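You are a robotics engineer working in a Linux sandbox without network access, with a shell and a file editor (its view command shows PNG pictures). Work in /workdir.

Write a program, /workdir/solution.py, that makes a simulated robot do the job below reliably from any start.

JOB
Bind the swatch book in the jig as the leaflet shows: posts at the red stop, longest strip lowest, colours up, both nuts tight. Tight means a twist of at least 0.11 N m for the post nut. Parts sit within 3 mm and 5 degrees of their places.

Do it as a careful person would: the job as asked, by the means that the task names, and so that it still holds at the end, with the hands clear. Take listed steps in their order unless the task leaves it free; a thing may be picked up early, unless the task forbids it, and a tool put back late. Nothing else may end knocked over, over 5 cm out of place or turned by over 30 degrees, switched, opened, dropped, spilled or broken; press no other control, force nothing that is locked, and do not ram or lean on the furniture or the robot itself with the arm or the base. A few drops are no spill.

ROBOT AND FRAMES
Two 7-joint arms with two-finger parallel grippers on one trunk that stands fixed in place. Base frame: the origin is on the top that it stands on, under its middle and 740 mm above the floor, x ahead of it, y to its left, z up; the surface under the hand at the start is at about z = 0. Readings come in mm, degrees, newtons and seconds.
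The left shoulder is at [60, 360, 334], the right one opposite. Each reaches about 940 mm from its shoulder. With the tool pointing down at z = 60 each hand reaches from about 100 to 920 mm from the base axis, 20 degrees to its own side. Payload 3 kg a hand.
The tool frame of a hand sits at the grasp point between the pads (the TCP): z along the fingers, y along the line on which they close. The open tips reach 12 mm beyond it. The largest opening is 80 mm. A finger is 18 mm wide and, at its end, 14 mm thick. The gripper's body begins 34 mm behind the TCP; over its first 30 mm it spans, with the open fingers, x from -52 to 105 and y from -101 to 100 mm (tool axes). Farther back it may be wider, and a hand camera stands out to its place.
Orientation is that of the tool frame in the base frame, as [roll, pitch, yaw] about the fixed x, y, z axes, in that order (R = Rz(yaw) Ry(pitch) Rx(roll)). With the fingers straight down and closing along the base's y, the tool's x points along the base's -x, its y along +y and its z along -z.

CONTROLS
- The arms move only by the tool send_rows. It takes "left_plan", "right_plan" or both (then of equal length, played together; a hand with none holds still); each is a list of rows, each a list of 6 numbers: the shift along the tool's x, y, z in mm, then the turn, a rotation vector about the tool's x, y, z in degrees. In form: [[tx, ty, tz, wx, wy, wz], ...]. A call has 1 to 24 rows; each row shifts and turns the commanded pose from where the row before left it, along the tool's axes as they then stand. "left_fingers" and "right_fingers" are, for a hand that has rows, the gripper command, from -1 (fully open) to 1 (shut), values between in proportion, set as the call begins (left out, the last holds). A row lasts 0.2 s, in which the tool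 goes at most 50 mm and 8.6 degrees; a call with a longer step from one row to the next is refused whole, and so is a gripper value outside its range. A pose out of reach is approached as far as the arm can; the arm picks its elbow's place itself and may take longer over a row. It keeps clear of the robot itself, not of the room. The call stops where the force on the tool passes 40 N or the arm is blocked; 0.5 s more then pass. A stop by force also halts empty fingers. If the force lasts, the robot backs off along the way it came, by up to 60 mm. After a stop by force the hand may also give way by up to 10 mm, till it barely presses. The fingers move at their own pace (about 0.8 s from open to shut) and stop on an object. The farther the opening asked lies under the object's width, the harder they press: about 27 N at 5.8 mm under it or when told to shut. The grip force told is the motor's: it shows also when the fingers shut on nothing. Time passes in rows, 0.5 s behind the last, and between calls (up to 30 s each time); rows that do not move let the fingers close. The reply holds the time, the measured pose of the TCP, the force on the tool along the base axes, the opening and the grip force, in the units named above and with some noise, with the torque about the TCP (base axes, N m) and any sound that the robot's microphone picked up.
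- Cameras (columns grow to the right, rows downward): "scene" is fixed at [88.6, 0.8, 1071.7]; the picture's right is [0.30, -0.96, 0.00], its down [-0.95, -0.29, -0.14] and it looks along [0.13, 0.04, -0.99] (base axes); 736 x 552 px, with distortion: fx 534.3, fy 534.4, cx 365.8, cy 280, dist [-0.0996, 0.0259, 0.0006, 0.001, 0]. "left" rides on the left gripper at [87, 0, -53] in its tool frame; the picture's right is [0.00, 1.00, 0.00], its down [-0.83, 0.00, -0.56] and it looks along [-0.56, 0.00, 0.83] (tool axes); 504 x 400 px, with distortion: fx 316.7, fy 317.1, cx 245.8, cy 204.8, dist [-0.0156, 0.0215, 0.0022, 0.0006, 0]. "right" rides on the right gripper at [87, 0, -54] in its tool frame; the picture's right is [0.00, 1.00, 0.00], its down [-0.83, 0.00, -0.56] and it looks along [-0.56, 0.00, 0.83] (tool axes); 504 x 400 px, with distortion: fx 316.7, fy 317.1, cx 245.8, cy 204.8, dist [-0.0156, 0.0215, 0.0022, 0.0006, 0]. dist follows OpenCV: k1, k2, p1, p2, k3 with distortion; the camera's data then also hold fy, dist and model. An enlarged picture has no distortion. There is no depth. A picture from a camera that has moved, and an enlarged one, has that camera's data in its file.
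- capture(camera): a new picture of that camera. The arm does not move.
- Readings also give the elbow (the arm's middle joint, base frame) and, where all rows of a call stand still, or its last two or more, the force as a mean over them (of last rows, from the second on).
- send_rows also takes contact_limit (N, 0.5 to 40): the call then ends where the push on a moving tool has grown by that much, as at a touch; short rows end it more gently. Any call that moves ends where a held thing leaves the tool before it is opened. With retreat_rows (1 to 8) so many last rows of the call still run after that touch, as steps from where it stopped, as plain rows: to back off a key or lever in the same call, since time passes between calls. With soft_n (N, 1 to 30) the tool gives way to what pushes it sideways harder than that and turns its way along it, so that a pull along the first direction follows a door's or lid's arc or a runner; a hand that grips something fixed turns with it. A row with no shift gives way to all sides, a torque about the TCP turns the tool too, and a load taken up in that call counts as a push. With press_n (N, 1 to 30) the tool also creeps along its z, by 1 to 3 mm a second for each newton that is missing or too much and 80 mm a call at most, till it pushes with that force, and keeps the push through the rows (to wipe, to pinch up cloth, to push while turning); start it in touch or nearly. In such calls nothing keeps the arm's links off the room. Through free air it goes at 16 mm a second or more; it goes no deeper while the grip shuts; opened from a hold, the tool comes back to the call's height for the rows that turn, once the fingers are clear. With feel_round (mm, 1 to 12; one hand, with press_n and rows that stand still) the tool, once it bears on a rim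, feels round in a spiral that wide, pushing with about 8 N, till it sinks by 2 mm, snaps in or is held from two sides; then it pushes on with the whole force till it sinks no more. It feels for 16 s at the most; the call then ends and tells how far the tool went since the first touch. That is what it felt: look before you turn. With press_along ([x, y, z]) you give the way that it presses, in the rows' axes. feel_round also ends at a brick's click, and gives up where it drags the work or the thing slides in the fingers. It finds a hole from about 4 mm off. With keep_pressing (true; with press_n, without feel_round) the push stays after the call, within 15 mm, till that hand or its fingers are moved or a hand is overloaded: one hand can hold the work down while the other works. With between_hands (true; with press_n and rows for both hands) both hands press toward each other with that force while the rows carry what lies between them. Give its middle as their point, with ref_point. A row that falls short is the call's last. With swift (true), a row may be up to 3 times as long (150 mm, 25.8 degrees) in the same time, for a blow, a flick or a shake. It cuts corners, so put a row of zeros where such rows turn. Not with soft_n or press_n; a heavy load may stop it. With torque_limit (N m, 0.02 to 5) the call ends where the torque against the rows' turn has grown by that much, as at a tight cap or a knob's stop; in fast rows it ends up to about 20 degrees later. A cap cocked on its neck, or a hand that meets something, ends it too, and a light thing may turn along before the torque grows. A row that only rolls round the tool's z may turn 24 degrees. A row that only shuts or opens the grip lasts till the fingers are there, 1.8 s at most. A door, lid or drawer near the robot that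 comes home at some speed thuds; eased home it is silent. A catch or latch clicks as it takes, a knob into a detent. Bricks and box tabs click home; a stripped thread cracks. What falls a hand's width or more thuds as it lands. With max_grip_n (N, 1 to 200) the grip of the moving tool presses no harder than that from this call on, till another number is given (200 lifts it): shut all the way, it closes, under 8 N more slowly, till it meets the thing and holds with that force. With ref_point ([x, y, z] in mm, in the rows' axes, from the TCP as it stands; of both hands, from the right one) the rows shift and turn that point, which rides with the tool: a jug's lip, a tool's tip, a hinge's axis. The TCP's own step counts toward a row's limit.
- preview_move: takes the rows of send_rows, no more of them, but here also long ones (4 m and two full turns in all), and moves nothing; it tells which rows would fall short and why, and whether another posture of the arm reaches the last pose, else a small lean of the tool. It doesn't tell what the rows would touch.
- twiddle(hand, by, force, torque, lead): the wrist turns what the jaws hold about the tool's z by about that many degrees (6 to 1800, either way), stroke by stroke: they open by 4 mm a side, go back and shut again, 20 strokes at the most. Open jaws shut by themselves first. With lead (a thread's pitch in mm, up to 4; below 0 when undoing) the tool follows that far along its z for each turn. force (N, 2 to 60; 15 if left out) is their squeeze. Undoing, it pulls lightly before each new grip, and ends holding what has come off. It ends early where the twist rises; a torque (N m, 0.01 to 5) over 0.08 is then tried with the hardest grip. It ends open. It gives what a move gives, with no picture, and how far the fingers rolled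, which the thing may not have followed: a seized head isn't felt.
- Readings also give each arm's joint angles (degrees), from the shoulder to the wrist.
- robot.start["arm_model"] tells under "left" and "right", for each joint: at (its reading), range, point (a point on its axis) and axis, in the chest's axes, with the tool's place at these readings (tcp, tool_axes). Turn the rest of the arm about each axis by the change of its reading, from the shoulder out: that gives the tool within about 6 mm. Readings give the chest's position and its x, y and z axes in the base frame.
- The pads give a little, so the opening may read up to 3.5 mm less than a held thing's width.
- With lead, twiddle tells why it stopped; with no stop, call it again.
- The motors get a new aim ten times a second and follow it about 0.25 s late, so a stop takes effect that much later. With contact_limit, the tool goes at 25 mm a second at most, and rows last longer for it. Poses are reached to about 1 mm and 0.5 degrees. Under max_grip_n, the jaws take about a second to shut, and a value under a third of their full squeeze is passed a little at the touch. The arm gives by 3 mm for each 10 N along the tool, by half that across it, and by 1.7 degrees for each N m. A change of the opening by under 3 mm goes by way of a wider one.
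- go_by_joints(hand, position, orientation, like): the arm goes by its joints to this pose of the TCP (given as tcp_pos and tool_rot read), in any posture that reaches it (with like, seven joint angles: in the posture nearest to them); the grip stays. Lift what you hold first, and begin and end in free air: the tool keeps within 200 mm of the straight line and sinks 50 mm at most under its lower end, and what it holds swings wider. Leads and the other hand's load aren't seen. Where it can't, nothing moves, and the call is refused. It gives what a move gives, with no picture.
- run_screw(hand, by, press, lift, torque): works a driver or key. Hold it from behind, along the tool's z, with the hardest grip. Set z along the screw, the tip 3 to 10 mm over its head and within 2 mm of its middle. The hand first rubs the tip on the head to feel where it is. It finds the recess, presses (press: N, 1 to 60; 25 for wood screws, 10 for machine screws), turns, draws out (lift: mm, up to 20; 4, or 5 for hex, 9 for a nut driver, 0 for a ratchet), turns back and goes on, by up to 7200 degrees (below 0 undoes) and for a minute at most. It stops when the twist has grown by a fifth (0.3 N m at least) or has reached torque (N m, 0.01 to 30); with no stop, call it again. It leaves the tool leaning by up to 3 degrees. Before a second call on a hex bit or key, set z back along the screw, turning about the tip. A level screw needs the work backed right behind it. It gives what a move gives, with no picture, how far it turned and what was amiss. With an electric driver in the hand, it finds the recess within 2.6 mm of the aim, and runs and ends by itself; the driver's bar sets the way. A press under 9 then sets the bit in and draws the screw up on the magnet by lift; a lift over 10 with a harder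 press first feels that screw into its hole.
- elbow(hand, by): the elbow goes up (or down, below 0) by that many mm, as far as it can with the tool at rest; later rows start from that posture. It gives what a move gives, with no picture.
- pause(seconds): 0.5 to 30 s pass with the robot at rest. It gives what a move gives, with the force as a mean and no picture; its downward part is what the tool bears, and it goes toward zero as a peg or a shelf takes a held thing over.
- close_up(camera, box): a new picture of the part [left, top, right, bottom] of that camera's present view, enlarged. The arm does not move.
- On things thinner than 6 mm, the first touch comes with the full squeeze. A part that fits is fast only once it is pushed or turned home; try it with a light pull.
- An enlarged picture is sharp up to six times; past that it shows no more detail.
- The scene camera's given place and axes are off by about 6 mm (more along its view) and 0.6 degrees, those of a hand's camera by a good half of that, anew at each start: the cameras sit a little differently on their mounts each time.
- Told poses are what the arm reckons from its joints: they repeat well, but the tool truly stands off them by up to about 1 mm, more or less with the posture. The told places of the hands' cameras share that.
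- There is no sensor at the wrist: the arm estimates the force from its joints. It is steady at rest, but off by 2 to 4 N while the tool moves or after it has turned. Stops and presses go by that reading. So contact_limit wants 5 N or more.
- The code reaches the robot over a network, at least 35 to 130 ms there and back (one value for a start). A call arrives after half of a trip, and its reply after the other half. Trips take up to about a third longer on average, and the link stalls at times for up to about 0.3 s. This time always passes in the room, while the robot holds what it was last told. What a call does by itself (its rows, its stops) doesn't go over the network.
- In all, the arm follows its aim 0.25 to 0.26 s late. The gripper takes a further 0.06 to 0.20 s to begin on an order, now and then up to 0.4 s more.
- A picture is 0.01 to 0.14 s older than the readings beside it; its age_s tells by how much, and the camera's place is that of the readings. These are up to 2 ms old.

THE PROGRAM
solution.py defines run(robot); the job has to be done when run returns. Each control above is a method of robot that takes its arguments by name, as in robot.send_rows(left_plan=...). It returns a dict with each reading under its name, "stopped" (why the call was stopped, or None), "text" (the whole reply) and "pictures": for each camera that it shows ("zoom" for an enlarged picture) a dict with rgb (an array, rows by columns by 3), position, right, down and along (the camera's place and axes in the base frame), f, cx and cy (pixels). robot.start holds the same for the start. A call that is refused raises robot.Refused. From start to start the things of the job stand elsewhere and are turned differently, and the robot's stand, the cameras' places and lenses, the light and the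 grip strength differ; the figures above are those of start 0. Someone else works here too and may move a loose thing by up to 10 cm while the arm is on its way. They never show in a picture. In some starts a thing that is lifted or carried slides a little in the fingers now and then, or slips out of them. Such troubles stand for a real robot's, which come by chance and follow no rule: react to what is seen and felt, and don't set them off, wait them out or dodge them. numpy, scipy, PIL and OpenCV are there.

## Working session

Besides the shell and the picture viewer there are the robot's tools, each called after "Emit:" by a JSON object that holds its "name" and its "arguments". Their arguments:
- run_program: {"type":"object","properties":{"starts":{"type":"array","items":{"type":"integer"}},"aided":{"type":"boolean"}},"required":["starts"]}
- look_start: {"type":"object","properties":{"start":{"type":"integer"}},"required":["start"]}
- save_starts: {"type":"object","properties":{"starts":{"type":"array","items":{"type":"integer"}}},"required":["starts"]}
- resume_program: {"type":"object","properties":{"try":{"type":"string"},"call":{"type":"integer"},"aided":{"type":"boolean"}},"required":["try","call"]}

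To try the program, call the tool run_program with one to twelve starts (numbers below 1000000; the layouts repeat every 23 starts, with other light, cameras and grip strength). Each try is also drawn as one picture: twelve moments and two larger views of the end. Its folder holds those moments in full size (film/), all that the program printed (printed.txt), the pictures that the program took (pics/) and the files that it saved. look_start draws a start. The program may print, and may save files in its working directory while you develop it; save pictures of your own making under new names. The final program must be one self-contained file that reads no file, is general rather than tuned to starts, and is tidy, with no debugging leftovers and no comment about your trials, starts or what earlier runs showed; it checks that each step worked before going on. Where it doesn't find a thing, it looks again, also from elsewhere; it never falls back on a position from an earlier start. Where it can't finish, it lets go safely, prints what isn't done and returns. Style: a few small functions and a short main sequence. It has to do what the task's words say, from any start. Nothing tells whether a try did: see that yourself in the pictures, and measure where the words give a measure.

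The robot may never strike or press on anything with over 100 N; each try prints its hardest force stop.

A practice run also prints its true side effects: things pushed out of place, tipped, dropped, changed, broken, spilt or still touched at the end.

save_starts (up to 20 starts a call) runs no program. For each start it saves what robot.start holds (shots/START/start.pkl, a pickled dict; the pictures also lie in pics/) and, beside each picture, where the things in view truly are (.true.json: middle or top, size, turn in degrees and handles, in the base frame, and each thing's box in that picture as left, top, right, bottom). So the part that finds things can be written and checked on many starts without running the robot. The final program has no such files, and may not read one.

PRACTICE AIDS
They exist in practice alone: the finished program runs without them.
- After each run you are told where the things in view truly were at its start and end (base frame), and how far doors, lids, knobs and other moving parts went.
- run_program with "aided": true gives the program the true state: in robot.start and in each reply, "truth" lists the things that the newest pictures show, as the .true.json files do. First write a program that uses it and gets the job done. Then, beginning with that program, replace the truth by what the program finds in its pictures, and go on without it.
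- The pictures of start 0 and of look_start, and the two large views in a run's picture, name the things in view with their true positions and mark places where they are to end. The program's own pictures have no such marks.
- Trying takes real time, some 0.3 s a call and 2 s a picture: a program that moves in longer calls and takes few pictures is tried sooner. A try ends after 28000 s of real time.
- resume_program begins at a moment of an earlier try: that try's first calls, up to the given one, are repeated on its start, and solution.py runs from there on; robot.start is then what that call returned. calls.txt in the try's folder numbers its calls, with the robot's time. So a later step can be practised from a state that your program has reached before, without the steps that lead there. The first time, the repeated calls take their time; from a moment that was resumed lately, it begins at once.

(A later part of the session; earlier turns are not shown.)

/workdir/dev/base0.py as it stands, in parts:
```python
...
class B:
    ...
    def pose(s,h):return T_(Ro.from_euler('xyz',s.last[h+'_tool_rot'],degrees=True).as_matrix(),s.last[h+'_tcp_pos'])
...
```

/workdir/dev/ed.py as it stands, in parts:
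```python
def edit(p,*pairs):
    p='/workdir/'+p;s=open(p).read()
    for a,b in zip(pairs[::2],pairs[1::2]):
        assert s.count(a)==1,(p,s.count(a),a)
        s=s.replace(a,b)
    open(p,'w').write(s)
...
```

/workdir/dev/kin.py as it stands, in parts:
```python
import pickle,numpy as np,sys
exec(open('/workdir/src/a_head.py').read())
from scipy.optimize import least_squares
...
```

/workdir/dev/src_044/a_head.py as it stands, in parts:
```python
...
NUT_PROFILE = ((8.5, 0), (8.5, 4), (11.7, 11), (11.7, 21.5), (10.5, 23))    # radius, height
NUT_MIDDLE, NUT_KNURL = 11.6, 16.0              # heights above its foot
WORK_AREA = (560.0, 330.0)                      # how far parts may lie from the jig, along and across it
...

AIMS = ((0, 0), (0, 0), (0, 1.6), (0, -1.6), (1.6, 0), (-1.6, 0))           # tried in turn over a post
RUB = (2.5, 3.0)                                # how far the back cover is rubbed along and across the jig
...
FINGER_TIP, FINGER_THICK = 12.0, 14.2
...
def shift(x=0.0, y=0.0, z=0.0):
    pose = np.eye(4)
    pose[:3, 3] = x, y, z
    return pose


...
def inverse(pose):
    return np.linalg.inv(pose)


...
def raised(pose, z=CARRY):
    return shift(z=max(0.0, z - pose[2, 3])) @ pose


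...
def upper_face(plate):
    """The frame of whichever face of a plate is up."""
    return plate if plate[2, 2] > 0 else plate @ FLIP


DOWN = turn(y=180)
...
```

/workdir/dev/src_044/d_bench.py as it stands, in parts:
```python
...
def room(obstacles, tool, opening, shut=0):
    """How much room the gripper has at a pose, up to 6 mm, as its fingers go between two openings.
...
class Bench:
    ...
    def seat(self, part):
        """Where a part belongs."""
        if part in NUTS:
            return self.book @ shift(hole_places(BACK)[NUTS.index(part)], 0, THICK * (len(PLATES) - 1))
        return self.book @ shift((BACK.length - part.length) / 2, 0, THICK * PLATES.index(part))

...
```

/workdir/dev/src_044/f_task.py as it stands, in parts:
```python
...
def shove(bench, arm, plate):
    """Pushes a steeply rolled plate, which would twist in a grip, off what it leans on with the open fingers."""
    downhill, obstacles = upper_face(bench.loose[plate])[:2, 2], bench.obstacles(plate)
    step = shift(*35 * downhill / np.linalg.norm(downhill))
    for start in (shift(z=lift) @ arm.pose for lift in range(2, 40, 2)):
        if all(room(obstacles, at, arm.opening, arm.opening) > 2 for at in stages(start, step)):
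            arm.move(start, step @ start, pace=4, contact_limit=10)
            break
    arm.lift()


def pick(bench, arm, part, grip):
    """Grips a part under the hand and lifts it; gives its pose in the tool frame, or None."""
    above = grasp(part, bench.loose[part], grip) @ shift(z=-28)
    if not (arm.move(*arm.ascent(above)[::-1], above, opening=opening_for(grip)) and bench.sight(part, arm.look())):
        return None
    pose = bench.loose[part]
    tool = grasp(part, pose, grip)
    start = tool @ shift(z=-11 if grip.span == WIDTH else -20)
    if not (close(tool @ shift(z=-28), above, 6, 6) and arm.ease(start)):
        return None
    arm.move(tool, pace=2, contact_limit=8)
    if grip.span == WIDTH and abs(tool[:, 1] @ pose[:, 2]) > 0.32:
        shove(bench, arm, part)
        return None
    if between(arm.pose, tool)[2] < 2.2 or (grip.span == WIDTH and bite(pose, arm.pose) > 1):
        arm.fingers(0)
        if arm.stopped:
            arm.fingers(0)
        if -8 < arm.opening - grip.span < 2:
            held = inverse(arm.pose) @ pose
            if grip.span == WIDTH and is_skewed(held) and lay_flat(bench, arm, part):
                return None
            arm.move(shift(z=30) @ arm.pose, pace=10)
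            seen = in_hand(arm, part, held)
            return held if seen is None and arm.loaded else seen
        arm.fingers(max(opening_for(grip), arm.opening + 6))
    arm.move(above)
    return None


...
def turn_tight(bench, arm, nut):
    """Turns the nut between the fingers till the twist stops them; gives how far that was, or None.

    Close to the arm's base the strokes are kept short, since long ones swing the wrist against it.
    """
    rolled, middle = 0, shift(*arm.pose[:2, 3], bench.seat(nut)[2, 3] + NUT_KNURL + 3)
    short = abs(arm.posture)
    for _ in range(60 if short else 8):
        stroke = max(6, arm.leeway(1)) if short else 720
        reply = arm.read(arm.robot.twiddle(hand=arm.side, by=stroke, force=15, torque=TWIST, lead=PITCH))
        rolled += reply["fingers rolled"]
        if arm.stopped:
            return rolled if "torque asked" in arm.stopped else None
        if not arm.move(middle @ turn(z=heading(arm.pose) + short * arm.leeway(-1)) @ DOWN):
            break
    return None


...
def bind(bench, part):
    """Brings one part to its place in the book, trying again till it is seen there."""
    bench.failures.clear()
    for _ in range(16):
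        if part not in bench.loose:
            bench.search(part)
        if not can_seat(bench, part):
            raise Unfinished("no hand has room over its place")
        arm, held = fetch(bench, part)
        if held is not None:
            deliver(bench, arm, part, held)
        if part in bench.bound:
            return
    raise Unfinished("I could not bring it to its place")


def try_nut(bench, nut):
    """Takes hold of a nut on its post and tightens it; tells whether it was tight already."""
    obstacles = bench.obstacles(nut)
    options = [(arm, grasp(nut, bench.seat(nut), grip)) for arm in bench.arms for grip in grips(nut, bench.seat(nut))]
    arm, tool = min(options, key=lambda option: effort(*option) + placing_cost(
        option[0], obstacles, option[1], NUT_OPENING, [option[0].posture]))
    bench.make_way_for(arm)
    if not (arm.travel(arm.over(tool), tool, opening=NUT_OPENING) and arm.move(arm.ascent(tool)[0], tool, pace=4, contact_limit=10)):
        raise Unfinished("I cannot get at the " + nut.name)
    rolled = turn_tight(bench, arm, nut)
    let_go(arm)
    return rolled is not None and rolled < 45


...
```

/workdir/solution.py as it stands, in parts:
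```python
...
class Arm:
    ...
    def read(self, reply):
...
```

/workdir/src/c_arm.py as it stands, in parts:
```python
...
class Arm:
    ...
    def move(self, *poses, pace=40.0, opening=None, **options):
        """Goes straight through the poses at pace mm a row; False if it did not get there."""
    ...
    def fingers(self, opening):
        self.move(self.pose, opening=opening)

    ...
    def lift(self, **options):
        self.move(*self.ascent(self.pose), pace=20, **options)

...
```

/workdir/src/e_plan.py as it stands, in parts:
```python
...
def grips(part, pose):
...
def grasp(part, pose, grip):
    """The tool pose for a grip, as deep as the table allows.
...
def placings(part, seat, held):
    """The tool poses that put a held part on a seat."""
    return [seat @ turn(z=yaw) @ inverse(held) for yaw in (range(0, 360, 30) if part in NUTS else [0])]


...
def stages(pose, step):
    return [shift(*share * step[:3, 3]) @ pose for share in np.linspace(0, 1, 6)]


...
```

```bash
cd /workdir && python - <<'E'
import sys;sys.path.insert(0,'dev')
from ed import *
edit('src/f_task.py','''    options = [(arm, grasp(nut, bench.seat(nut), grip)) for arm in bench.arms for grip in grips(nut, bench.seat(nut))]
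''','''    options = product(bench.arms, placings(nut, bench.seat(nut), inverse(shift(z=NUT_HOLD) @ DOWN)))
''','bench.seat(nut)[2, 3] + NUT_KNURL + 3)','bench.seat(nut)[2, 3] + NUT_HOLD)')
edit('src/a_head.py','NUT_MIDDLE, NUT_KNURL = 11.6, 16.0              # heights above its foot','NUT_MIDDLE, NUT_KNURL, NUT_HOLD = 11.6, 16.0, 19.0      # above its foot; the last is the TCP\'s as it is turned')
E
dev/mkd.sh && rm -rf dev/src_049 && cp -r src dev/src_049; dev/lg.sh 044_start26 97 195 200 'find_jig|fit_part|find_part' | grep -v "ease<" | cut -c1-200; dev/lg.sh 044_start31 189 215 260 'find_jig|fit_part|find_part' | cut -c1-300
```

```text
97 FIT sight purple strip view 97 [270.78 405.66 22.91 90.03 0.35] q 0.88 moved [-0.33 -0.04 0.86 0.15 0.32 0.07]
97 FIT sight purple strip view 97 [270.78 405.71 22.82 90.03 0.32] q 0.88 moved [-0.28 -0.04 0.78 0.13 0.29 0.06]
97 >> bind purple strip -> None
97 ===== blue strip
97 >> choose blue strip -> (66.3 left1 (37.0 180 0 7 50.0 2.8))
98 glide<change_posture l [221.8 551.5 125.5] [-180.0 0.0 -118.9] w 79.9 q [-124 14 84 154 149 -28 -131] 
99 swing<change_posture l [269.7 691.9 121.8] [-175.1 18.6 -118.2] w 79.9 q [-88 3 43 159 74 -2 -59] 
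100 swing<change_posture l [286.0 629.3 134.3] [179.9 -0.1 -117.1] w 79.9 q [-51 -9 1 165 0 24 13] 
101 glide<travel l [185.1 799.0 89.9] [-177.2 -0.3 -171.3] w 79.9 q [-63 14 -10 144 7 26 -71] 
102 FIT sight blue strip view 102 [228.26 805.55 10.87 -171.4 22.22] q 0.98 moved [-2.7 -0.64 -1.94 -0.08 0.33 -0.26]
102 FIT sight blue strip view 102 [227.67 805.57 11.88 -171.23 23.01] q 1.00 moved [-2.11 -0.36 -0.97 0.7 0.09 -0.11]
102 >> choose blue strip -> (65.3 left0 (45.0 180 0 7 50.0 2.0))
103 pick<fetch l [196.5 801.9 41.7] [-176.6 -0.6 -171.4] w 55.9 q [-64 22 -7 141 11 21 -72] 
104 FIT sight blue strip view 104 [228.2 805.59 11.97 -171.29 23.15] q 0.93 moved [-0.53 -0.36 -1. 0.14 0.01 -0.06]
104 FIT sight blue strip view 104 [228.05 805.58 12.16 -171.26 23.25] q 0.89 moved [-0.38 -0.3 -0.83 0.24 -0.03 -0.03]
109 pick<fetch l [197.5 801.4 13.8] [-177.3 -0.3 -171.3] w 55.9 q [-65 27 -6 140 12 16 -74] {cl8} 
110 shove<pick l [192.4 835.9 33.5] [-177.2 -0.4 -171.3] w 55.9 q [-66 26 -7 135 11 22 -74] {cl10} 
111 lift<shove l [192.7 836.0 90.0] [-177.2 -0.3 -171.3] w 55.9 q [-64 18 -10 136 8 29 -72] 
111 >> pick left0 blue strip -> None
111 >> choose blue strip -> (66.6 left0 (29.0 180 0 7 50.0 3.6))
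112 glide<travel l [181.2 798.4 89.7] [-177.2 -0.3 -171.3] w 79.9 q [-64 13 -10 144 8 26 -72] 
113 FIT sight blue strip view 113 [229.3 805.56 11.24 -171.14 21.75] q 0.60 moved [-1.09 -0.53 -1.72 -1.4 -0.11 0.15]
113 FIT sight blue strip view 113 [228.99 805.55 11.67 -171.08 21.87] q 0.60 moved [-0.78 -0.39 -1.32 -1.28 -0.2 0.2 ]
113 >> choose blue strip -> (66.5 left0 (29.0 180 0 7 50.0 3.6))
114 pick<fetch l [181.5 798.9 41.6] [-177.0 -0.8 -171.3] w 55.9 q [-65 22 -8 142 10 20 -74] 
115 FIT sight blue strip view 115 [228.41 805.51 11.71 -171.36 22.92] q 0.97 moved [0.88 -0.45 -0.91 1.17 0.22 -0.21]
115 FIT sight blue strip view 115 [228.37 805.52 11.78 -171.36 22.97] q 0.96 moved [0.92 -0.43 -0.83 1.23 0.22 -0.21]
120 pick<fetch l [180.9 798.4 14.3] [-177.0 -0.4 -171.4] w 55.9 q [-67 26 -6 141 13 16 -76] {cl8} 
121 shove<pick l [175.2 832.5 33.3] [-176.8 -0.4 -171.4] w 55.9 q [-68 26 -8 136 11 22 -76] {cl10} 
122 lift<shove l [175.7 832.4 90.7] [-176.9 -0.4 -171.4] w 55.9 q [-65 17 -10 138 8 29 -74] 
122 >> pick left0 blue strip -> None
122 >> choose blue strip -> (73.0 left0 (61.0 180 0 7 50.0 0.4))
123 glide<travel l [212.5 802.7 89.7] [-176.9 -0.4 -171.4] w 79.9 q [-61 15 -9 141 8 27 -68] 
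124 FIT sight blue strip view 124 [228.43 805.31 11.21 -171.3 21.99] q 0.94 moved [0.01 -0.43 -1.53 -0.93 0.12 0.06]
124 FIT sight blue strip view 124 [228.34 805.33 11.47 -171.25 22.2 ] q 0.98 moved [0.09 -0.35 -1.28 -0.72 0.03 0.11]
124 >> choose blue strip -> (71.7 left0 (61.0 180 0 7 50.0 0.4))
125 pick<fetch l [212.6 804.4 41.5] [-177.0 0.0 -171.4] w 55.9 q [-63 23 -6 140 12 20 -72] 
126 FIT sight blue strip view 126 [228.38 805.38 11.86 -171.31 22.27] q 0.98 moved [-0.05 -0.29 -0.59 0.07 -0.11 -0.06]
126 FIT sight blue strip view 126 [228.35 805.38 11.91 -171.3 22.35] q 0.98 moved [-0.03 -0.28 -0.55 0.15 -0.12 -0.05]
131 pick<fetch l [212.9 803.3 14.2] [-176.9 -0.4 -171.4] w 55.9 q [-64 27 -6 138 12 18 -72] {cl8} 
132 shove<pick l [209.0 838.3 32.0] [-176.9 -0.4 -171.5] w 55.9 q [-65 27 -7 133 11 23 -73] {cl10} 
133 lift<shove l [208.6 838.2 90.3] [-176.9 -0.4 -171.4] w 55.9 q [-63 19 -9 135 8 30 -70] 
133 >> pick left0 blue strip -> None
133 >> choose blue strip -> (84.9 left0 (29.0 0 20 7 50.0 13.6))
134 glide<travel l [184.3 801.9 89.5] [177.5 -18.0 -5.4] w 79.9 q [-48 16 -28 141 50 34 56] 
135 glide<travel l [182.2 798.9 89.4] [176.7 -19.6 9.5] w 79.9 q [-48 15 -27 143 58 31 62] 
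136 FIT sight blue strip view 136 [227.85 806.46 11.68 -171.15 21.93] q 0.98 moved [0.36 -1.43 -0.47 -0.34 0.49 0.14]
136 FIT sight blue strip view 136 [227.87 806.46 11.81 -171.18 21.95] q 0.98 moved [0.34 -1.38 -0.36 -0.32 0.54 0.12]
136 >> choose blue strip -> (83.5 left0 (29.0 0 20 7 50.0 13.6))
137 pick<fetch l [171.6 798.3 41.2] [176.8 -20.1 9.9] w 55.9 q [-54 23 -21 140 69 30 51] 
138 FIT sight blue strip view 138 [227.73 806.23 11.1 -170.99 22.06] q 0.98 moved [0.18 -0.26 -1.19 0.11 -0.33 0.17]
138 FIT sight blue strip view 138 [227.73 806.23 11.19 -171.02 22.06] q 0.98 moved [0.17 -0.23 -1.11 0.11 -0.27 0.15]
143 pick<fetch l [181.2 799.0 16.4] [176.9 -19.8 10.3] w 55.9 q [-54 28 -19 138 75 28 48] {cl8} 
144 shove<pick l [175.3 833.4 33.3] [176.8 -19.8 10.3] w 55.9 q [-54 28 -22 134 68 32 54] {cl10} 
145 lift<shove l [175.7 833.3 90.5] [176.8 -19.8 10.3] w 55.9 q [-51 19 -27 137 57 34 63] 
145 >> pick left0 blue strip -> None
145 >> choose blue strip -> (94.0 left0 (77.0 180 20 7 50.0 11.2))
146 glide<travel l [223.0 807.9 90.4] [-177.6 -20.2 -157.3] w 79.9 q [-48 21 -19 130 -7 47 -37] 
147 glide<travel l [226.9 805.8 90.1] [-176.9 -20.1 -172.0] w 79.9 q [-47 20 -18 132 -13 43 -46] 
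148 FIT sight blue strip view 148 [228.25 806.49 11.32 -171.81 21.45] q 1.00 moved [-0.55 -0.56 -0.93 -0.62 -0.3 -0.73]
148 FIT sight blue strip view 148 [228.25 806.49 11.41 -171.78 21.5 ] q 1.00 moved [-0.55 -0.54 -0.85 -0.57 -0.35 -0.71]
148 >> choose blue strip -> (88.9 left0 (45.0 0 20 7 50.0 12.0))
149 glide<travel l [199.8 801.5 90.2] [177.4 -19.7 -5.9] w 79.9 q [-49 16 -26 140 51 35 55] 
150 glide<travel l [197.5 802.1 90.4] [176.8 -19.5 9.1] w 79.9 q [-48 16 -26 142 58 30 64] 
151 FIT sight blue strip view 151 [227.92 807.11 11.84 -172.23 21.78] q 0.90 moved [0.24 -0.76 -0.14 0.28 0.56 -0.41]
151 FIT sight blue strip view 151 [227.93 807.1 11.85 -172.22 21.71] q 0.92 moved [0.23 -0.75 -0.14 0.21 0.56 -0.41]
151 >> choose blue strip -> (87.4 left0 (45.0 0 20 7 50.0 12.0))
152 pick<fetch l [187.8 802.1 40.8] [176.7 -20.5 9.1] w 55.9 q [-52 24 -22 139 70 30 52] 
153 FIT sight blue strip view 153 [228.17 807.05 11.6 -172.02 21.49] q 0.96 moved [-0.22 -0.29 -0.96 -0.22 -0.21 0.19]
153 FIT sight blue strip view 153 [228.19 807.07 11.74 -172.05 21.61] q 0.95 moved [-0.25 -0.25 -0.82 -0.1 -0.17 0.16]
158 pick<fetch l [197.5 803.1 16.3] [176.8 -20.0 9.0] w 55.9 q [-52 29 -20 136 74 29 50] {cl8} 
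159 fingers<pick l [197.6 803.2 16.2] [176.6 -20.1 9.1] w 47.0 q [-52 29 -20 136 74 30 50] 
159 >> choose blue strip -> (17.4 left0 (29.0 0 0 7 50.0 3.6))
159 >> flattening left0 blue strip -> ([-80. 0. 0. -0. 0.] [0. 0. 5. -0. 0.])
160 lay_flat<pick l [117.3 802.0 17.1] [176.5 -20.1 9.2] w 47.0 q [-58 28 -24 138 71 33 43] {cl15} 
161 fingers<let_go l [117.4 802.0 17.1] [176.5 -20.1 9.2] w 56.2 q [-58 28 -24 138 71 33 43] 
162 lift<let_go l [117.7 802.0 89.2] [176.5 -20.1 9.2] w 56.2 q [-53 15 -31 143 56 35 56] 
162 >> lay_flat left0 blue strip -> True
162 >> pick left0 blue strip -> None
162 >> choose blue strip -> (16.5 left0 (37.0 0 0 7 50.0 2.8))
163 glide<travel l [108.6 800.2 90.2] [-179.7 0.1 7.8] w 79.9 q [-36 16 -42 147 28 23 84] 
164 FIT sight blue strip view 164 [148.18 804.56 2.44 -172.14 0.14] q 1.00 moved [-0.13 1.32 -0.56 0.06 0.12 -0.12]
164 FIT sight blue strip view 164 [148.19 804.56 2.47 -172.14 0.15] q 1.00 moved [-0.14 1.32 -0.53 0.08 0.12 -0.12]
164 >> choose blue strip -> (15.6 left0 (37.0 0 0 7 50.0 2.8))
165 pick<fetch l [108.4 798.8 39.5] [179.8 -0.1 7.8] w 55.9 q [-47 24 -29 144 40 18 75] 
166 FIT sight blue strip view 166 [148.03 804.47 2.62 -172.21 0.23] q 1.00 moved [0.17 0.07 -0.57 0.02 0.08 -0.07]
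166 FIT sight blue strip view 166 [148.04 804.47 2.62 -172.21 0.23] q 1.00 moved [0.17 0.07 -0.58 0.04 0.08 -0.07]
171 pick<fetch l [107.8 799.2 12.1] [180.0 -0.5 7.8] w 55.9 q [-52 29 -23 142 47 16 69] {cl8} 
172 fingers<pick l [108.0 799.0 12.1] [180.0 -0.5 7.8] w 48.8 q [-52 29 -23 142 47 16 69] 
173 pick<fetch l [108.6 798.8 41.8] [-179.8 -0.4 7.8] w 48.8 q [-47 24 -29 144 41 18 74] 
174 FIT in_hand blue strip view 174 [148.61 804.36 32.27 -172.38 0.31] q 0.94 moved [-0. -0.06 -0.68 -0.2 0. -0.17]
174 FIT in_hand blue strip view 174 [148.62 804.36 32.28 -172.38 0.32] q 0.94 moved [-0.01 -0.06 -0.67 -0.21 0. -0.18]
174 >> pick left0 blue strip -> [40.33 -0.04 9.82 0.18 179.69]
175 glide<change_posture l [286.0 629.0 134.7] [-179.9 -0.1 -117.0] w 48.8 q [-20 -10 -33 165 -13 25 22] 
176 glide<change_posture l [286.0 629.0 134.7] [-179.9 -0.1 -117.1] w 48.8 q [-20 -10 -33 165 -13 25 22] 
177 swing<change_posture l [303.1 663.3 142.5] [-173.4 6.8 -118.8] w 48.8 q [-36 -6 -15 163 14 16 -3] 
178 swing<change_posture l [296.4 693.8 140.2] [-172.3 14.5 -119.2] w 48.8 q [-51 -2 2 161 40 7 -29] 
179 swing<change_posture l [268.7 705.0 129.4] [-176.0 19.5 -118.8] w 48.8 q [-49 2 2 159 71 -1 -57] 
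180 swing<change_posture l [234.9 684.3 114.6] [179.0 18.3 -118.4] w 48.8 q [-86 5 41 158 93 -10 -78] 
181 swing<change_posture l [214.1 630.0 109.2] [176.2 11.0 -118.1] w 48.8 q [-108 10 65 156 122 -19 -106] 
182 swing<change_posture l [221.7 551.0 125.7] [179.9 -0.1 -118.6] w 48.8 q [-125 16 86 154 146 -29 -127] 
183 glide<travel l [326.3 481.2 84.6] [179.9 -0.4 -90.1] w 48.8 q [-67 21 53 147 140 -26 -69] 
184 FIT in_hand blue strip view 184 [326.21 440.58 74.98 89.76 0.16] q 0.84 moved [-0.23 0.04 -0.09 -0.09 -0.25 0.03]
184 FIT in_hand blue strip view 184 [326.22 440.58 74.97 89.76 0.17] q 0.84 moved [-0.23 0.04 -0.1 -0.09 -0.25 0.04]
184 FIT note_book view 184 [270.81 400.09 19. 90. 0. ] q 0.57 moved [2.59 2.92 -0. 0. -0. 0.03]
184 FIT note_book view 184 [270.81 400.07 18.91 90. 0. ] q 0.58 moved [-0.02 0. -0.08 0. 0. 0. ]
184 >> look_at_book left1 blue strip -> [40.55 -0.01 9.92 0.14 179.42]
189 thread<deliver l [271.1 451.4 60.2] [-180.0 -0.7 -89.8] w 48.8 q [-57 15 46 159 135 -15 -58] {cl8} 
190 FIT in_hand blue strip view 190 [271.25 411.05 50.85 90.07 0.48] q 0.89 moved [0.32 -0.01 0.07 -0.06 0.26 0.01]
190 FIT in_hand blue strip view 190 [271.25 411.03 50.89 90.06 0.5 ] q 0.89 moved [0.3 -0. 0.11 -0.08 0.27 0. ]
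191 thread<deliver l [271.2 451.4 35.0] [179.8 -0.3 -89.8] w 48.8 q [-33 17 25 160 125 -8 -44] {cl12} 
191 >> thread left1 blue strip -> True
192 fingers<let_go l [271.3 451.4 34.9] [179.7 -0.3 -89.8] w 57.7 q [-32 17 25 160 125 -8 -44] 
193 lift<let_go l [270.6 450.7 89.1] [179.8 -0.2 -89.8] w 57.7 q [-77 13 64 158 146 -20 -70] 
194 lift<deliver l [271.5 450.8 90.7] [179.8 -0.3 -89.8] w 79.9 q [-77 13 64 158 146 -20 -71] 
195 FIT sight blue strip view 195 [271.57 409.98 25.95 90.1 0.65] q 0.73 moved [-1.09 -0.76 1.03 -0.05 0.65 0.1 ]
195 FIT sight blue strip view 195 [271.57 410.03 25.85 90.1 0.65] q 0.70 moved [-1.04 -0.76 0.93 -0.05 0.65 0.11]
195 >> bind blue strip -> None
195 ===== teal strip
195 >> choose teal strip -> (8.6 left1 (63.5 180 0 7 50.0 0.2))
189 FIT sight green strip view 189 [270.94 421.58 33.06 89.91 0.46] q 0.76 moved [0.48 0.09 1.97 0.24 -0.4 -0.14]
189 FIT sight green strip view 189 [270.94 421.48 32.9 89.92 0.43] q 0.76 moved [0.37 0.09 1.81 0.21 -0.38 -0.13]
189 >> bind green strip -> None
189 ===== yellow strip
189 >> choose yellow strip -> (18.5 left-1 (60.5 0 0 7 50.0 0.6))
190 glide<travel l [267.7 176.6 90.8] [177.1 1.1 0.1] w 80.1 q [68 13 -37 149 -149 -22 3] 
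191 FIT sight yellow strip view 191 [270.23 174.86 15.49 -179.96 0.35] q 1.00 moved [-2.41 1.82 1.45 -2.56 1.71 -0.27]
191 FIT sight yellow strip view 191 [270.16 174.87 15.34 -179.95 0.34] q 1.00 moved [-2.35 1.8 1.29 -2.41 1.64 -0.27]
191 >> choose yellow strip -> (16.5 left-1 (60.5 0 0 7 50.0 0.6))
192 pick<fetch l [269.6 175.4 47.7] [-179.8 -0.4 0.1] w 56.0 q [62 21 -29 148 -144 -16 0] 
193 FIT sight yellow strip view 193 [270.07 174.88 15.24 -180. 0.26] q 1.00 moved [0.16 -0.02 -0.25 0.01 -0.1 -0.04]
193 FIT sight yellow strip view 193 [270.07 174.88 15.25 -179.99 0.26] q 1.00 moved [0.16 -0.02 -0.24 0.01 -0.09 -0.04]
194 ease<pick l [269.9 174.7 38.5] [-179.9 -0.4 0.2] w 56.0 q [58 22 -26 148 -142 -15 -3] 
195 ease<pick l [270.1 174.6 35.3] [180.0 0.1 -0.3] w 56.0 q [56 23 -24 148 -142 -15 -4] 
196 ease<pick l [270.9 175.5 33.4] [179.8 -0.3 0.1] w 56.0 q [55 22 -23 148 -141 -14 -5] 
197 ease<pick l [269.8 175.0 31.1] [179.8 -0.3 0.1] w 56.0 q [54 23 -23 148 -141 -14 -5] 
198 pick<fetch l [269.2 174.5 20.4] [-179.7 -0.2 0.1] w 56.0 q [52 25 -20 147 -139 -12 -6] {cl8} 
199 fingers<pick l [269.3 174.5 20.1] [-179.7 -0.2 0.1] w 49.3 q [52 25 -20 147 -139 -12 -6] 
200 pick<fetch l [269.6 174.7 50.4] [-179.9 -0.2 0.2] w 0.0 q [63 21 -31 148 -143 -17 -1] ['stopped in row 4 (left hand): the held thing left the tool; the commanded pose is now the measured one'] STOP
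200 >> pick left-1 yellow strip -> None
200 >> choose yellow strip -> (19.6 left-1 (76.5 0 0 3 50.0 6.2))
201 glide<travel l [286.0 174.8 90.2] [-180.0 0.0 -0.2] w 79.4 q [74 17 -42 145 -151 -24 6] 
202 FIT sight yellow strip view 202 [270.11 174.57 15.49 -179.92 0.35] q 1.00 moved [-0.04 0.31 0.24 0.18 0.02 0.08]
202 FIT sight yellow strip view 202 [270.1 174.57 15.47 -179.92 0.34] q 1.00 moved [-0.03 0.31 0.22 0.17 0.01 0.08]
202 >> choose yellow strip -> (19.5 left-1 (76.5 0 0 3 50.0 6.2))
203 pick<fetch l [286.1 174.5 52.3] [179.8 -0.6 0.2] w 55.6 q [62 22 -32 146 -142 -18 -4] 
204 FIT sight yellow strip view 204 [269.93 173.99 15.27 -179.95 0.21] q 1.00 moved [0.18 0.58 -0.22 -0.35 -0.11 -0.03]
204 FIT sight yellow strip view 204 [269.93 173.99 15.27 -179.95 0.2 ] q 1.00 moved [0.18 0.58 -0.22 -0.33 -0.11 -0.03]
205 ease<pick l [285.7 173.9 41.6] [-179.9 0.0 0.3] w 55.6 q [60 23 -29 146 -140 -18 -6] 
206 ease<pick l [285.7 174.0 39.7] [-179.9 -0.1 -0.2] w 55.6 q [59 24 -29 146 -140 -17 -7] 
207 ease<pick l [286.6 173.8 37.8] [-179.9 -0.4 0.3] w 55.6 q [58 24 -28 146 -140 -17 -7] 
208 ease<pick l [285.6 173.8 35.3] [-179.8 -0.3 0.2] w 55.6 q [58 24 -28 146 -139 -16 -7] 
209 pick<fetch l [285.8 174.1 24.6] [180.0 0.1 -0.3] w 55.6 q [53 25 -24 145 -138 -15 -10] {cl8} 
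210 fingers<pick l [285.7 174.1 24.7] [180.0 0.2 -0.3] w 49.3 q [53 25 -24 145 -138 -15 -10] 
211 pick<fetch l [285.8 174.1 54.7] [180.0 0.2 -0.3] w 49.3 q [64 22 -33 146 -143 -20 -4] 
212 FIT in_hand yellow strip view 212 [269.98 174.29 45.69 179.71 0.32] q 0.97 moved [0.05 -0.3 0.42 0.22 0.13 -0.34]
212 FIT in_hand yellow strip view 212 [269.99 174.27 45.75 179.71 0.22] q 0.97 moved [0.04 -0.29 0.47 0.14 0.06 -0.34]
212 >> pick left-1 yellow strip -> [-15.77 -0.09 9.01 -0.01 179.58]
213 glide<change_posture l [221.8 169.2 124.6] [-180.0 -0.1 28.7] w 49.3 q [118 10 -75 153 -159 -26 53] 
214 swing<change_posture l [207.9 93.0 115.9] [168.4 4.0 26.7] w 49.3 q [102 6 -57 154 -135 -17 30] 
215 swing<change_posture l [225.7 39.2 123.4] [160.5 1.1 27.4] w 49.3 q [89 3 -43 156 -109 -9 4] 
```

```bash
cd /workdir && grep -B9 -A8 "shove<" runs/04[01]_start21/log.txt | grep -v "ease<" | cut -c1-200 | head -60; grep -c "shove<" runs/044*/log.txt
```

```text
runs/041_start21/log.txt-[32 644s]   FIT sight red strip view 32 [316.34 501.46  13.98 103.66  27.98] q 0.99 moved [-0.09 -0.27 -0.63 -0.24 -0.06  0.13]
runs/041_start21/log.txt-[32 644s] >> choose red strip -> (90.4 left0 (33.5 0 20 7 50.0 11.3))
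runs/041_start21/log.txt-[33 646s]    pick<fetch l [311.9, 524.9, 41.4] [176.9, -20.5, -75.3] F [4.4, 0.6, -1.2] w 56.0 q [-42, 10, 7, 162, 43, 25, 27]   
runs/041_start21/log.txt-[34 646s]   FIT sight red strip view 34 [316.35 501.66  14.11 103.85  27.91] q 0.97 moved [ 0.19 -0.23 -0.3  -0.07 -0.14  0.17]
runs/041_start21/log.txt-[39 651s]    pick<fetch l [312.0, 517.5, 20.3] [177.0, -20.0, -75.2] F [1.2, 0.2, -1.4] w 56.0 q [-42, 15, 9, 161, 49, 21, 23] {'contact_limit': 8} ["stopped in row 5 (left ha
runs/041_start21/log.txt:[40 654s]    shove<pick l [346.0, 525.5, 26.9] [177.0, -20.0, -75.1] F [-0.7, -0.2, 0.9] w 56.0 q [-40, 15, 8, 157, 44, 24, 29] {'contact_limit': 10}  
runs/041_start21/log.txt:[41 656s]    lift<shove<pick l [345.8, 525.7, 89.9] [177.0, -20.0, -75.1] F [0.9, 0.0, -1.0] w 56.0 q [-38, 1, 4, 160, 34, 33, 39]   
runs/041_start21/log.txt-[41 656s] >> pick left0 red strip -> None
runs/041_start21/log.txt-[41 656s] >> choose red strip -> (96.1 left0 (33.5 180 -20 7 50.0 11.3))
runs/041_start21/log.txt-[42 661s]    glide<travel<hover l [332.7, 524.8, 90.0] [-176.9, 16.3, 119.7] F [-7.1, -1.5, -0.7] w 80.0 q [-28, -2, -5, 165, 39, 26, -130]   
runs/041_start21/log.txt-[43 663s]    glide<travel<hover l [313.4, 514.2, 90.2] [-176.9, 19.7, 104.8] F [-7.2, 0.2, 0.0] w 80.0 q [-28, -3, -7, 166, 34, 32, -142]   
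runs/041_start21/log.txt-[44 663s]   FIT sight red strip view 44 [316.78 502.55  15.39 -74.9   28.18] q 0.20 moved [   0.76   -0.1     1.15   -0.61    0.43 -178.9 ]
runs/041_start21/log.txt-[44 663s]   FIT fit_part view 44 [359.24 241.09  -0.26   0.     0.  ] q 0.88 moved [ 1.05  3.87 -0.35  0.   -0.    0.  ]
runs/041_start21/log.txt-[44 663s]   FIT fit_part view 44 [441.8  136.97  -0.53  -0.     0.01] q 0.88 moved [-0.4   3.6  -0.47  0.01  0.   -0.  ]
runs/041_start21/log.txt-[44 663s]   FIT find_part red strip view 44 [326.55 505.24  10.41  86.82  12.96] q 0.62 moved [ 0.24 -1.55  1.41 12.91 -1.2  -3.26]
runs/044_start25/log.txt:0
runs/044_start26/log.txt:8
runs/044_start27/log.txt:2
runs/044_start31/log.txt:0
runs/044_start33/log.txt:0
runs/044_start34/log.txt:0
runs/044_start46/log.txt:0
runs/044_start55/log.txt:0
```

```bash
cd /workdir && grep -B8 -A6 "shove<" runs/044_start27/log.txt | grep -v "ease<" | cut -c1-170; python - <<'E'
import sys;sys.path.insert(0,'dev')
from ed import *
edit('src/f_task.py','''    """Pushes a steeply rolled plate, which would twist in a grip, off what it leans on with the open fingers."""
    downhill, obstacles = upper_face(bench.loose[plate])[:2, 2], bench.obstacles(plate)
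    step = shift(*35 * downhill / np.linalg.norm(downhill))
    for start in (shift(z=lift) @ arm.pose for lift in range(2, 40, 2)):
        if all(room(obstacles, at, arm.opening, arm.opening) > 2 for at in stages(start, step)):
            arm.move(start, step @ start, pace=4, contact_limit=10)
            break
    arm.lift()
''','''    """Pushes a steeply rolled plate, which may twist in a grip, off what it leans on, if the open fingers have room."""
    top, obstacles = upper_face(bench.loose[plate]), bench.obstacles(plate)
    step = shift(*35 * top[:2, 2] / np.linalg.norm(top[:2, 2]))
    for start in (raised(arm.pose, z) for z in np.arange(arm.pose[2, 3] + 2, top[2, 3] + FINGER_TIP + 7, 2)):
        if all(room(obstacles, at, arm.opening, arm.opening) > 2 for at in stages(start, step)):
            arm.move(start, step @ start, pace=4, contact_limit=10)
            arm.lift()
            return True
    return False
''','''> 0.32:
        shove(bench, arm, part)
        return None''','''> 0.32 and shove(bench, arm, part):
        return None''')
E
```

```text
[82 170s]    pick<fetch l [219.1, -104.7, 41.0] [-177.0, 0.2, -9.4] F [3.7, 1.6, -0.8] w 56.0 q [58, 25, 11, 135, -16, 23, -106]   
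[83 170s]   FIT sight purple strip view 83 [ 251.19 -108.59   11.14  170.55   22.65] q 0.94 moved [-0.18  0.66 -1.1  -0.12 -0.18 -0.14]
[83 170s]   FIT sight purple strip view 83 [ 251.39 -108.59   11.42  170.62   22.73] q 0.94 moved [-0.37  0.52 -0.86 -0.21 -0.09 -0.07]
[88 175s]    pick<fetch l [220.0, -103.3, 14.3] [-176.8, 0.4, -9.3] F [0.8, 1.2, 4.6] w 55.4 q [59, 30, 10, 134, -18, 21, -105] {'contact_limit': 8}  
[89 177s]    shove<pick l [213.9, -138.0, 15.1] [-176.6, 0.5, -9.3] F [-1.4, -1.9, -1.0] w 56.0 q [60, 32, 11, 128, -17, 24, -104] {'contact_limit': 10}  
[90 179s]    lift<shove<pick l [213.7, -137.4, 90.4] [-176.8, 0.4, -9.4] F [-2.0, -1.6, -0.7] w 56.0 q [58, 21, 14, 131, -12, 32, -108]   
[90 179s] >> pick left0 purple strip -> None
[90 179s] >> choose purple strip -> (66.1 left0 (34.5 0 0 7 50.0 3.5))
[91 181s]    glide<travel<hover l [204.6, -100.7, 90.2] [-177.0, 0.3, -9.4] F [0.1, -1.7, -2.3] w 80.0 q [57, 17, 15, 138, -11, 28, -108]   
[92 181s]   FIT sight purple strip view 92 [ 253.29 -109.54   11.28  171.47   23.72] q 0.19 moved [-2.23  1.12 -1.13 -1.05  1.14  0.84]
[92 181s]   FIT sight purple strip view 92 [ 252.81 -108.26   12.5   172.49   21.67] q 0.30 moved [-1.55 -0.45 -0.46  1.02  1.32  1.82]
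[92 181s]   FIT find_part purple strip view 92 [ 251.29 -126.45    2.05  179.84    0.27] q 0.98 moved [ -3.71  -1.45  -6.95   0.4    0.1  179.84]
```

```bash
cd /workdir && sed -i 's/    for _ in range(16):/    for _ in range(TRIES):/' src/f_task.py && python - <<'E'
import sys;sys.path.insert(0,'dev')
from ed import *
edit('src/a_head.py','''AIMS = (''','''TRIES = 20                                      # at each part, set-downs and slides included
AIMS = (''','''NUT_MIDDLE, NUT_KNURL, NUT_HOLD = 11.6, 16.0, 19.0      # above its foot; the last is the TCP's as it is turned''',
'''NUT_MIDDLE, NUT_KNURL = 11.6, 16.0              # heights above its foot
NUT_HOLD = 19.0                                 # of the TCP above its foot, as it is turned''')
E
dev/mk.sh src/[a-f]_*.py; python -m pyflakes solution.py; python - <<'E'
import re,ast
s=open('/workdir/solution.py').read();t=ast.parse(s)
names=[]
for n in ast.walk(t):
    if isinstance(n,(ast.FunctionDef,ast.ClassDef)):names.append(n.name)
for n in t.body:
    if isinstance(n,ast.Assign):
        for x in ast.walk(n.targets[0]):
            if isinstance(x,ast.Name):names.append(x.id)
print([n for n in names if len(re.findall(r'\b'+n+r'\b',s))<2])
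print(max(len(l) for l in s.splitlines()),sum(len(l)>120 for l in s.splitlines()))
print(sorted([(n.end_lineno-n.lineno+1,n.name) for n in ast.walk(t) if isinstance(n,ast.FunctionDef)])[-8:])
for i,l in enumerate(s.splitlines()):
    if len(l)>120:print(i+1,len(l),l)
E
```

```text
[]
137 19
[(19, 'deliver'), (19, 'match'), (19, 'pressing'), (20, 'find_edges'), (20, 'thread'), (22, 'fetch'), (27, 'pick'), (31, 'fit_outline')]
489 129     return [fit for fit in fits if (part not in NUTS or fit.quality > 0.65) and (part is not FRONT or has_title(view, fit.pose))]
576 126         return 15 * int(np.cumprod([self.column_gap(self.pose @ turn(z=way * roll)) > 0 for roll in range(15, 91, 15)]).sum())
667 122         return abs(self.joints[4]) < 135 and self.joints[3] > 145 if self.posture else abs(self.joints[[2, 4]]).max() > 60
732 126         grid((-64, -56, 56, 64), range(-140, -79, 5), [RAIL_HEIGHT]), grid(range(-50, 51, 10), (-120, -100), [BOARD_HEIGHT])])
796 121         robot = [apply(arm.base, ARM_FOOT) for arm in self.arms] + [ring(0, z, 50, 24)[:, :3] for z in range(0, 250, 40)]
849 129         limits = (2.2, 2.2, 2, 2.5, 1, 1.5) if part is BACK else (3, 3, 3, 4, 2, 3) if part in PLATES else (5, 5, 9, 30, 30, 181)
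905 123         ways = [(180, -20, 0), (180, 0, 12), (0, 0, 35)] if tilt(pose) > 45 else [(yaw, 0, 0) for yaw in range(0, 360, 30)]
906 127         return [Grip(part.length / 2, yaw, lean, -5 if tilt(pose) > 45 else -2, part.length, cost) for yaw, lean, cost in ways]
909 127     edges = [Grip(place, yaw, lean, depth, WIDTH, abs(place - best) / 10 + abs(lean) / 2 + 4 * (depth < 5) + 15 * (place > 90))
1035 131     spots = [shift(x, y, height) @ turn(z=yaw) for x, y, yaw in grid(range(140, 460, 20), range(-460, 760, 20), range(0, 360, 90))]
1063 135     for x, y, lift in sorted(grid(range(-120, 121, 8), range(-120, 121, 8), (5, 20)), key=lambda way: np.linalg.norm(way * (1, 1, 3))):
1067 121         if (gap(apply(inverse(spot), obstacles), low, high) > 6 and len(ground) and bench.share_of("table", ground) > 0.9
1084 137         if (abs(along) < 420 and abs(across) < 240 and abs(arm.last_joint(down, 0)) < 130 and 0 in arm.postures(shift(z=70) @ down, tool)
1110 128             if arm.postures(tool, step @ tool) and all(room(others, shift(z=3) @ at, opening) > 0 for at in stages(tool, step)):
1138 128     gaps = [gap(apply(inverse(level(pose)), points[~(rolled & (apply(inverse(pose), points)[:, 2] < -THICK))]), -corner, corner)
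1151 126             step = shift(*apply(turn(z=angle + heading(before if is_rolled(other, before) else bench.jig)), (distance, 0, 0)))
1171 121     fit = fit_part(view, part, guesses, 4) or fit_part(view, part, guesses, 10) or fit_part(view, part, guesses, 4, 0.47)
1334 126         tool = min((pose @ shift(place, 0, 5) @ turn(z=yaw) @ DOWN for yaw in (0, 180)), key=lambda tool: effort(taker, tool))
1480 133     if not (arm.travel(arm.over(tool), tool, opening=NUT_OPENING) and arm.move(arm.ascent(tool)[0], tool, pace=4, contact_limit=10)):
python3.13: No module named pyflakes
```

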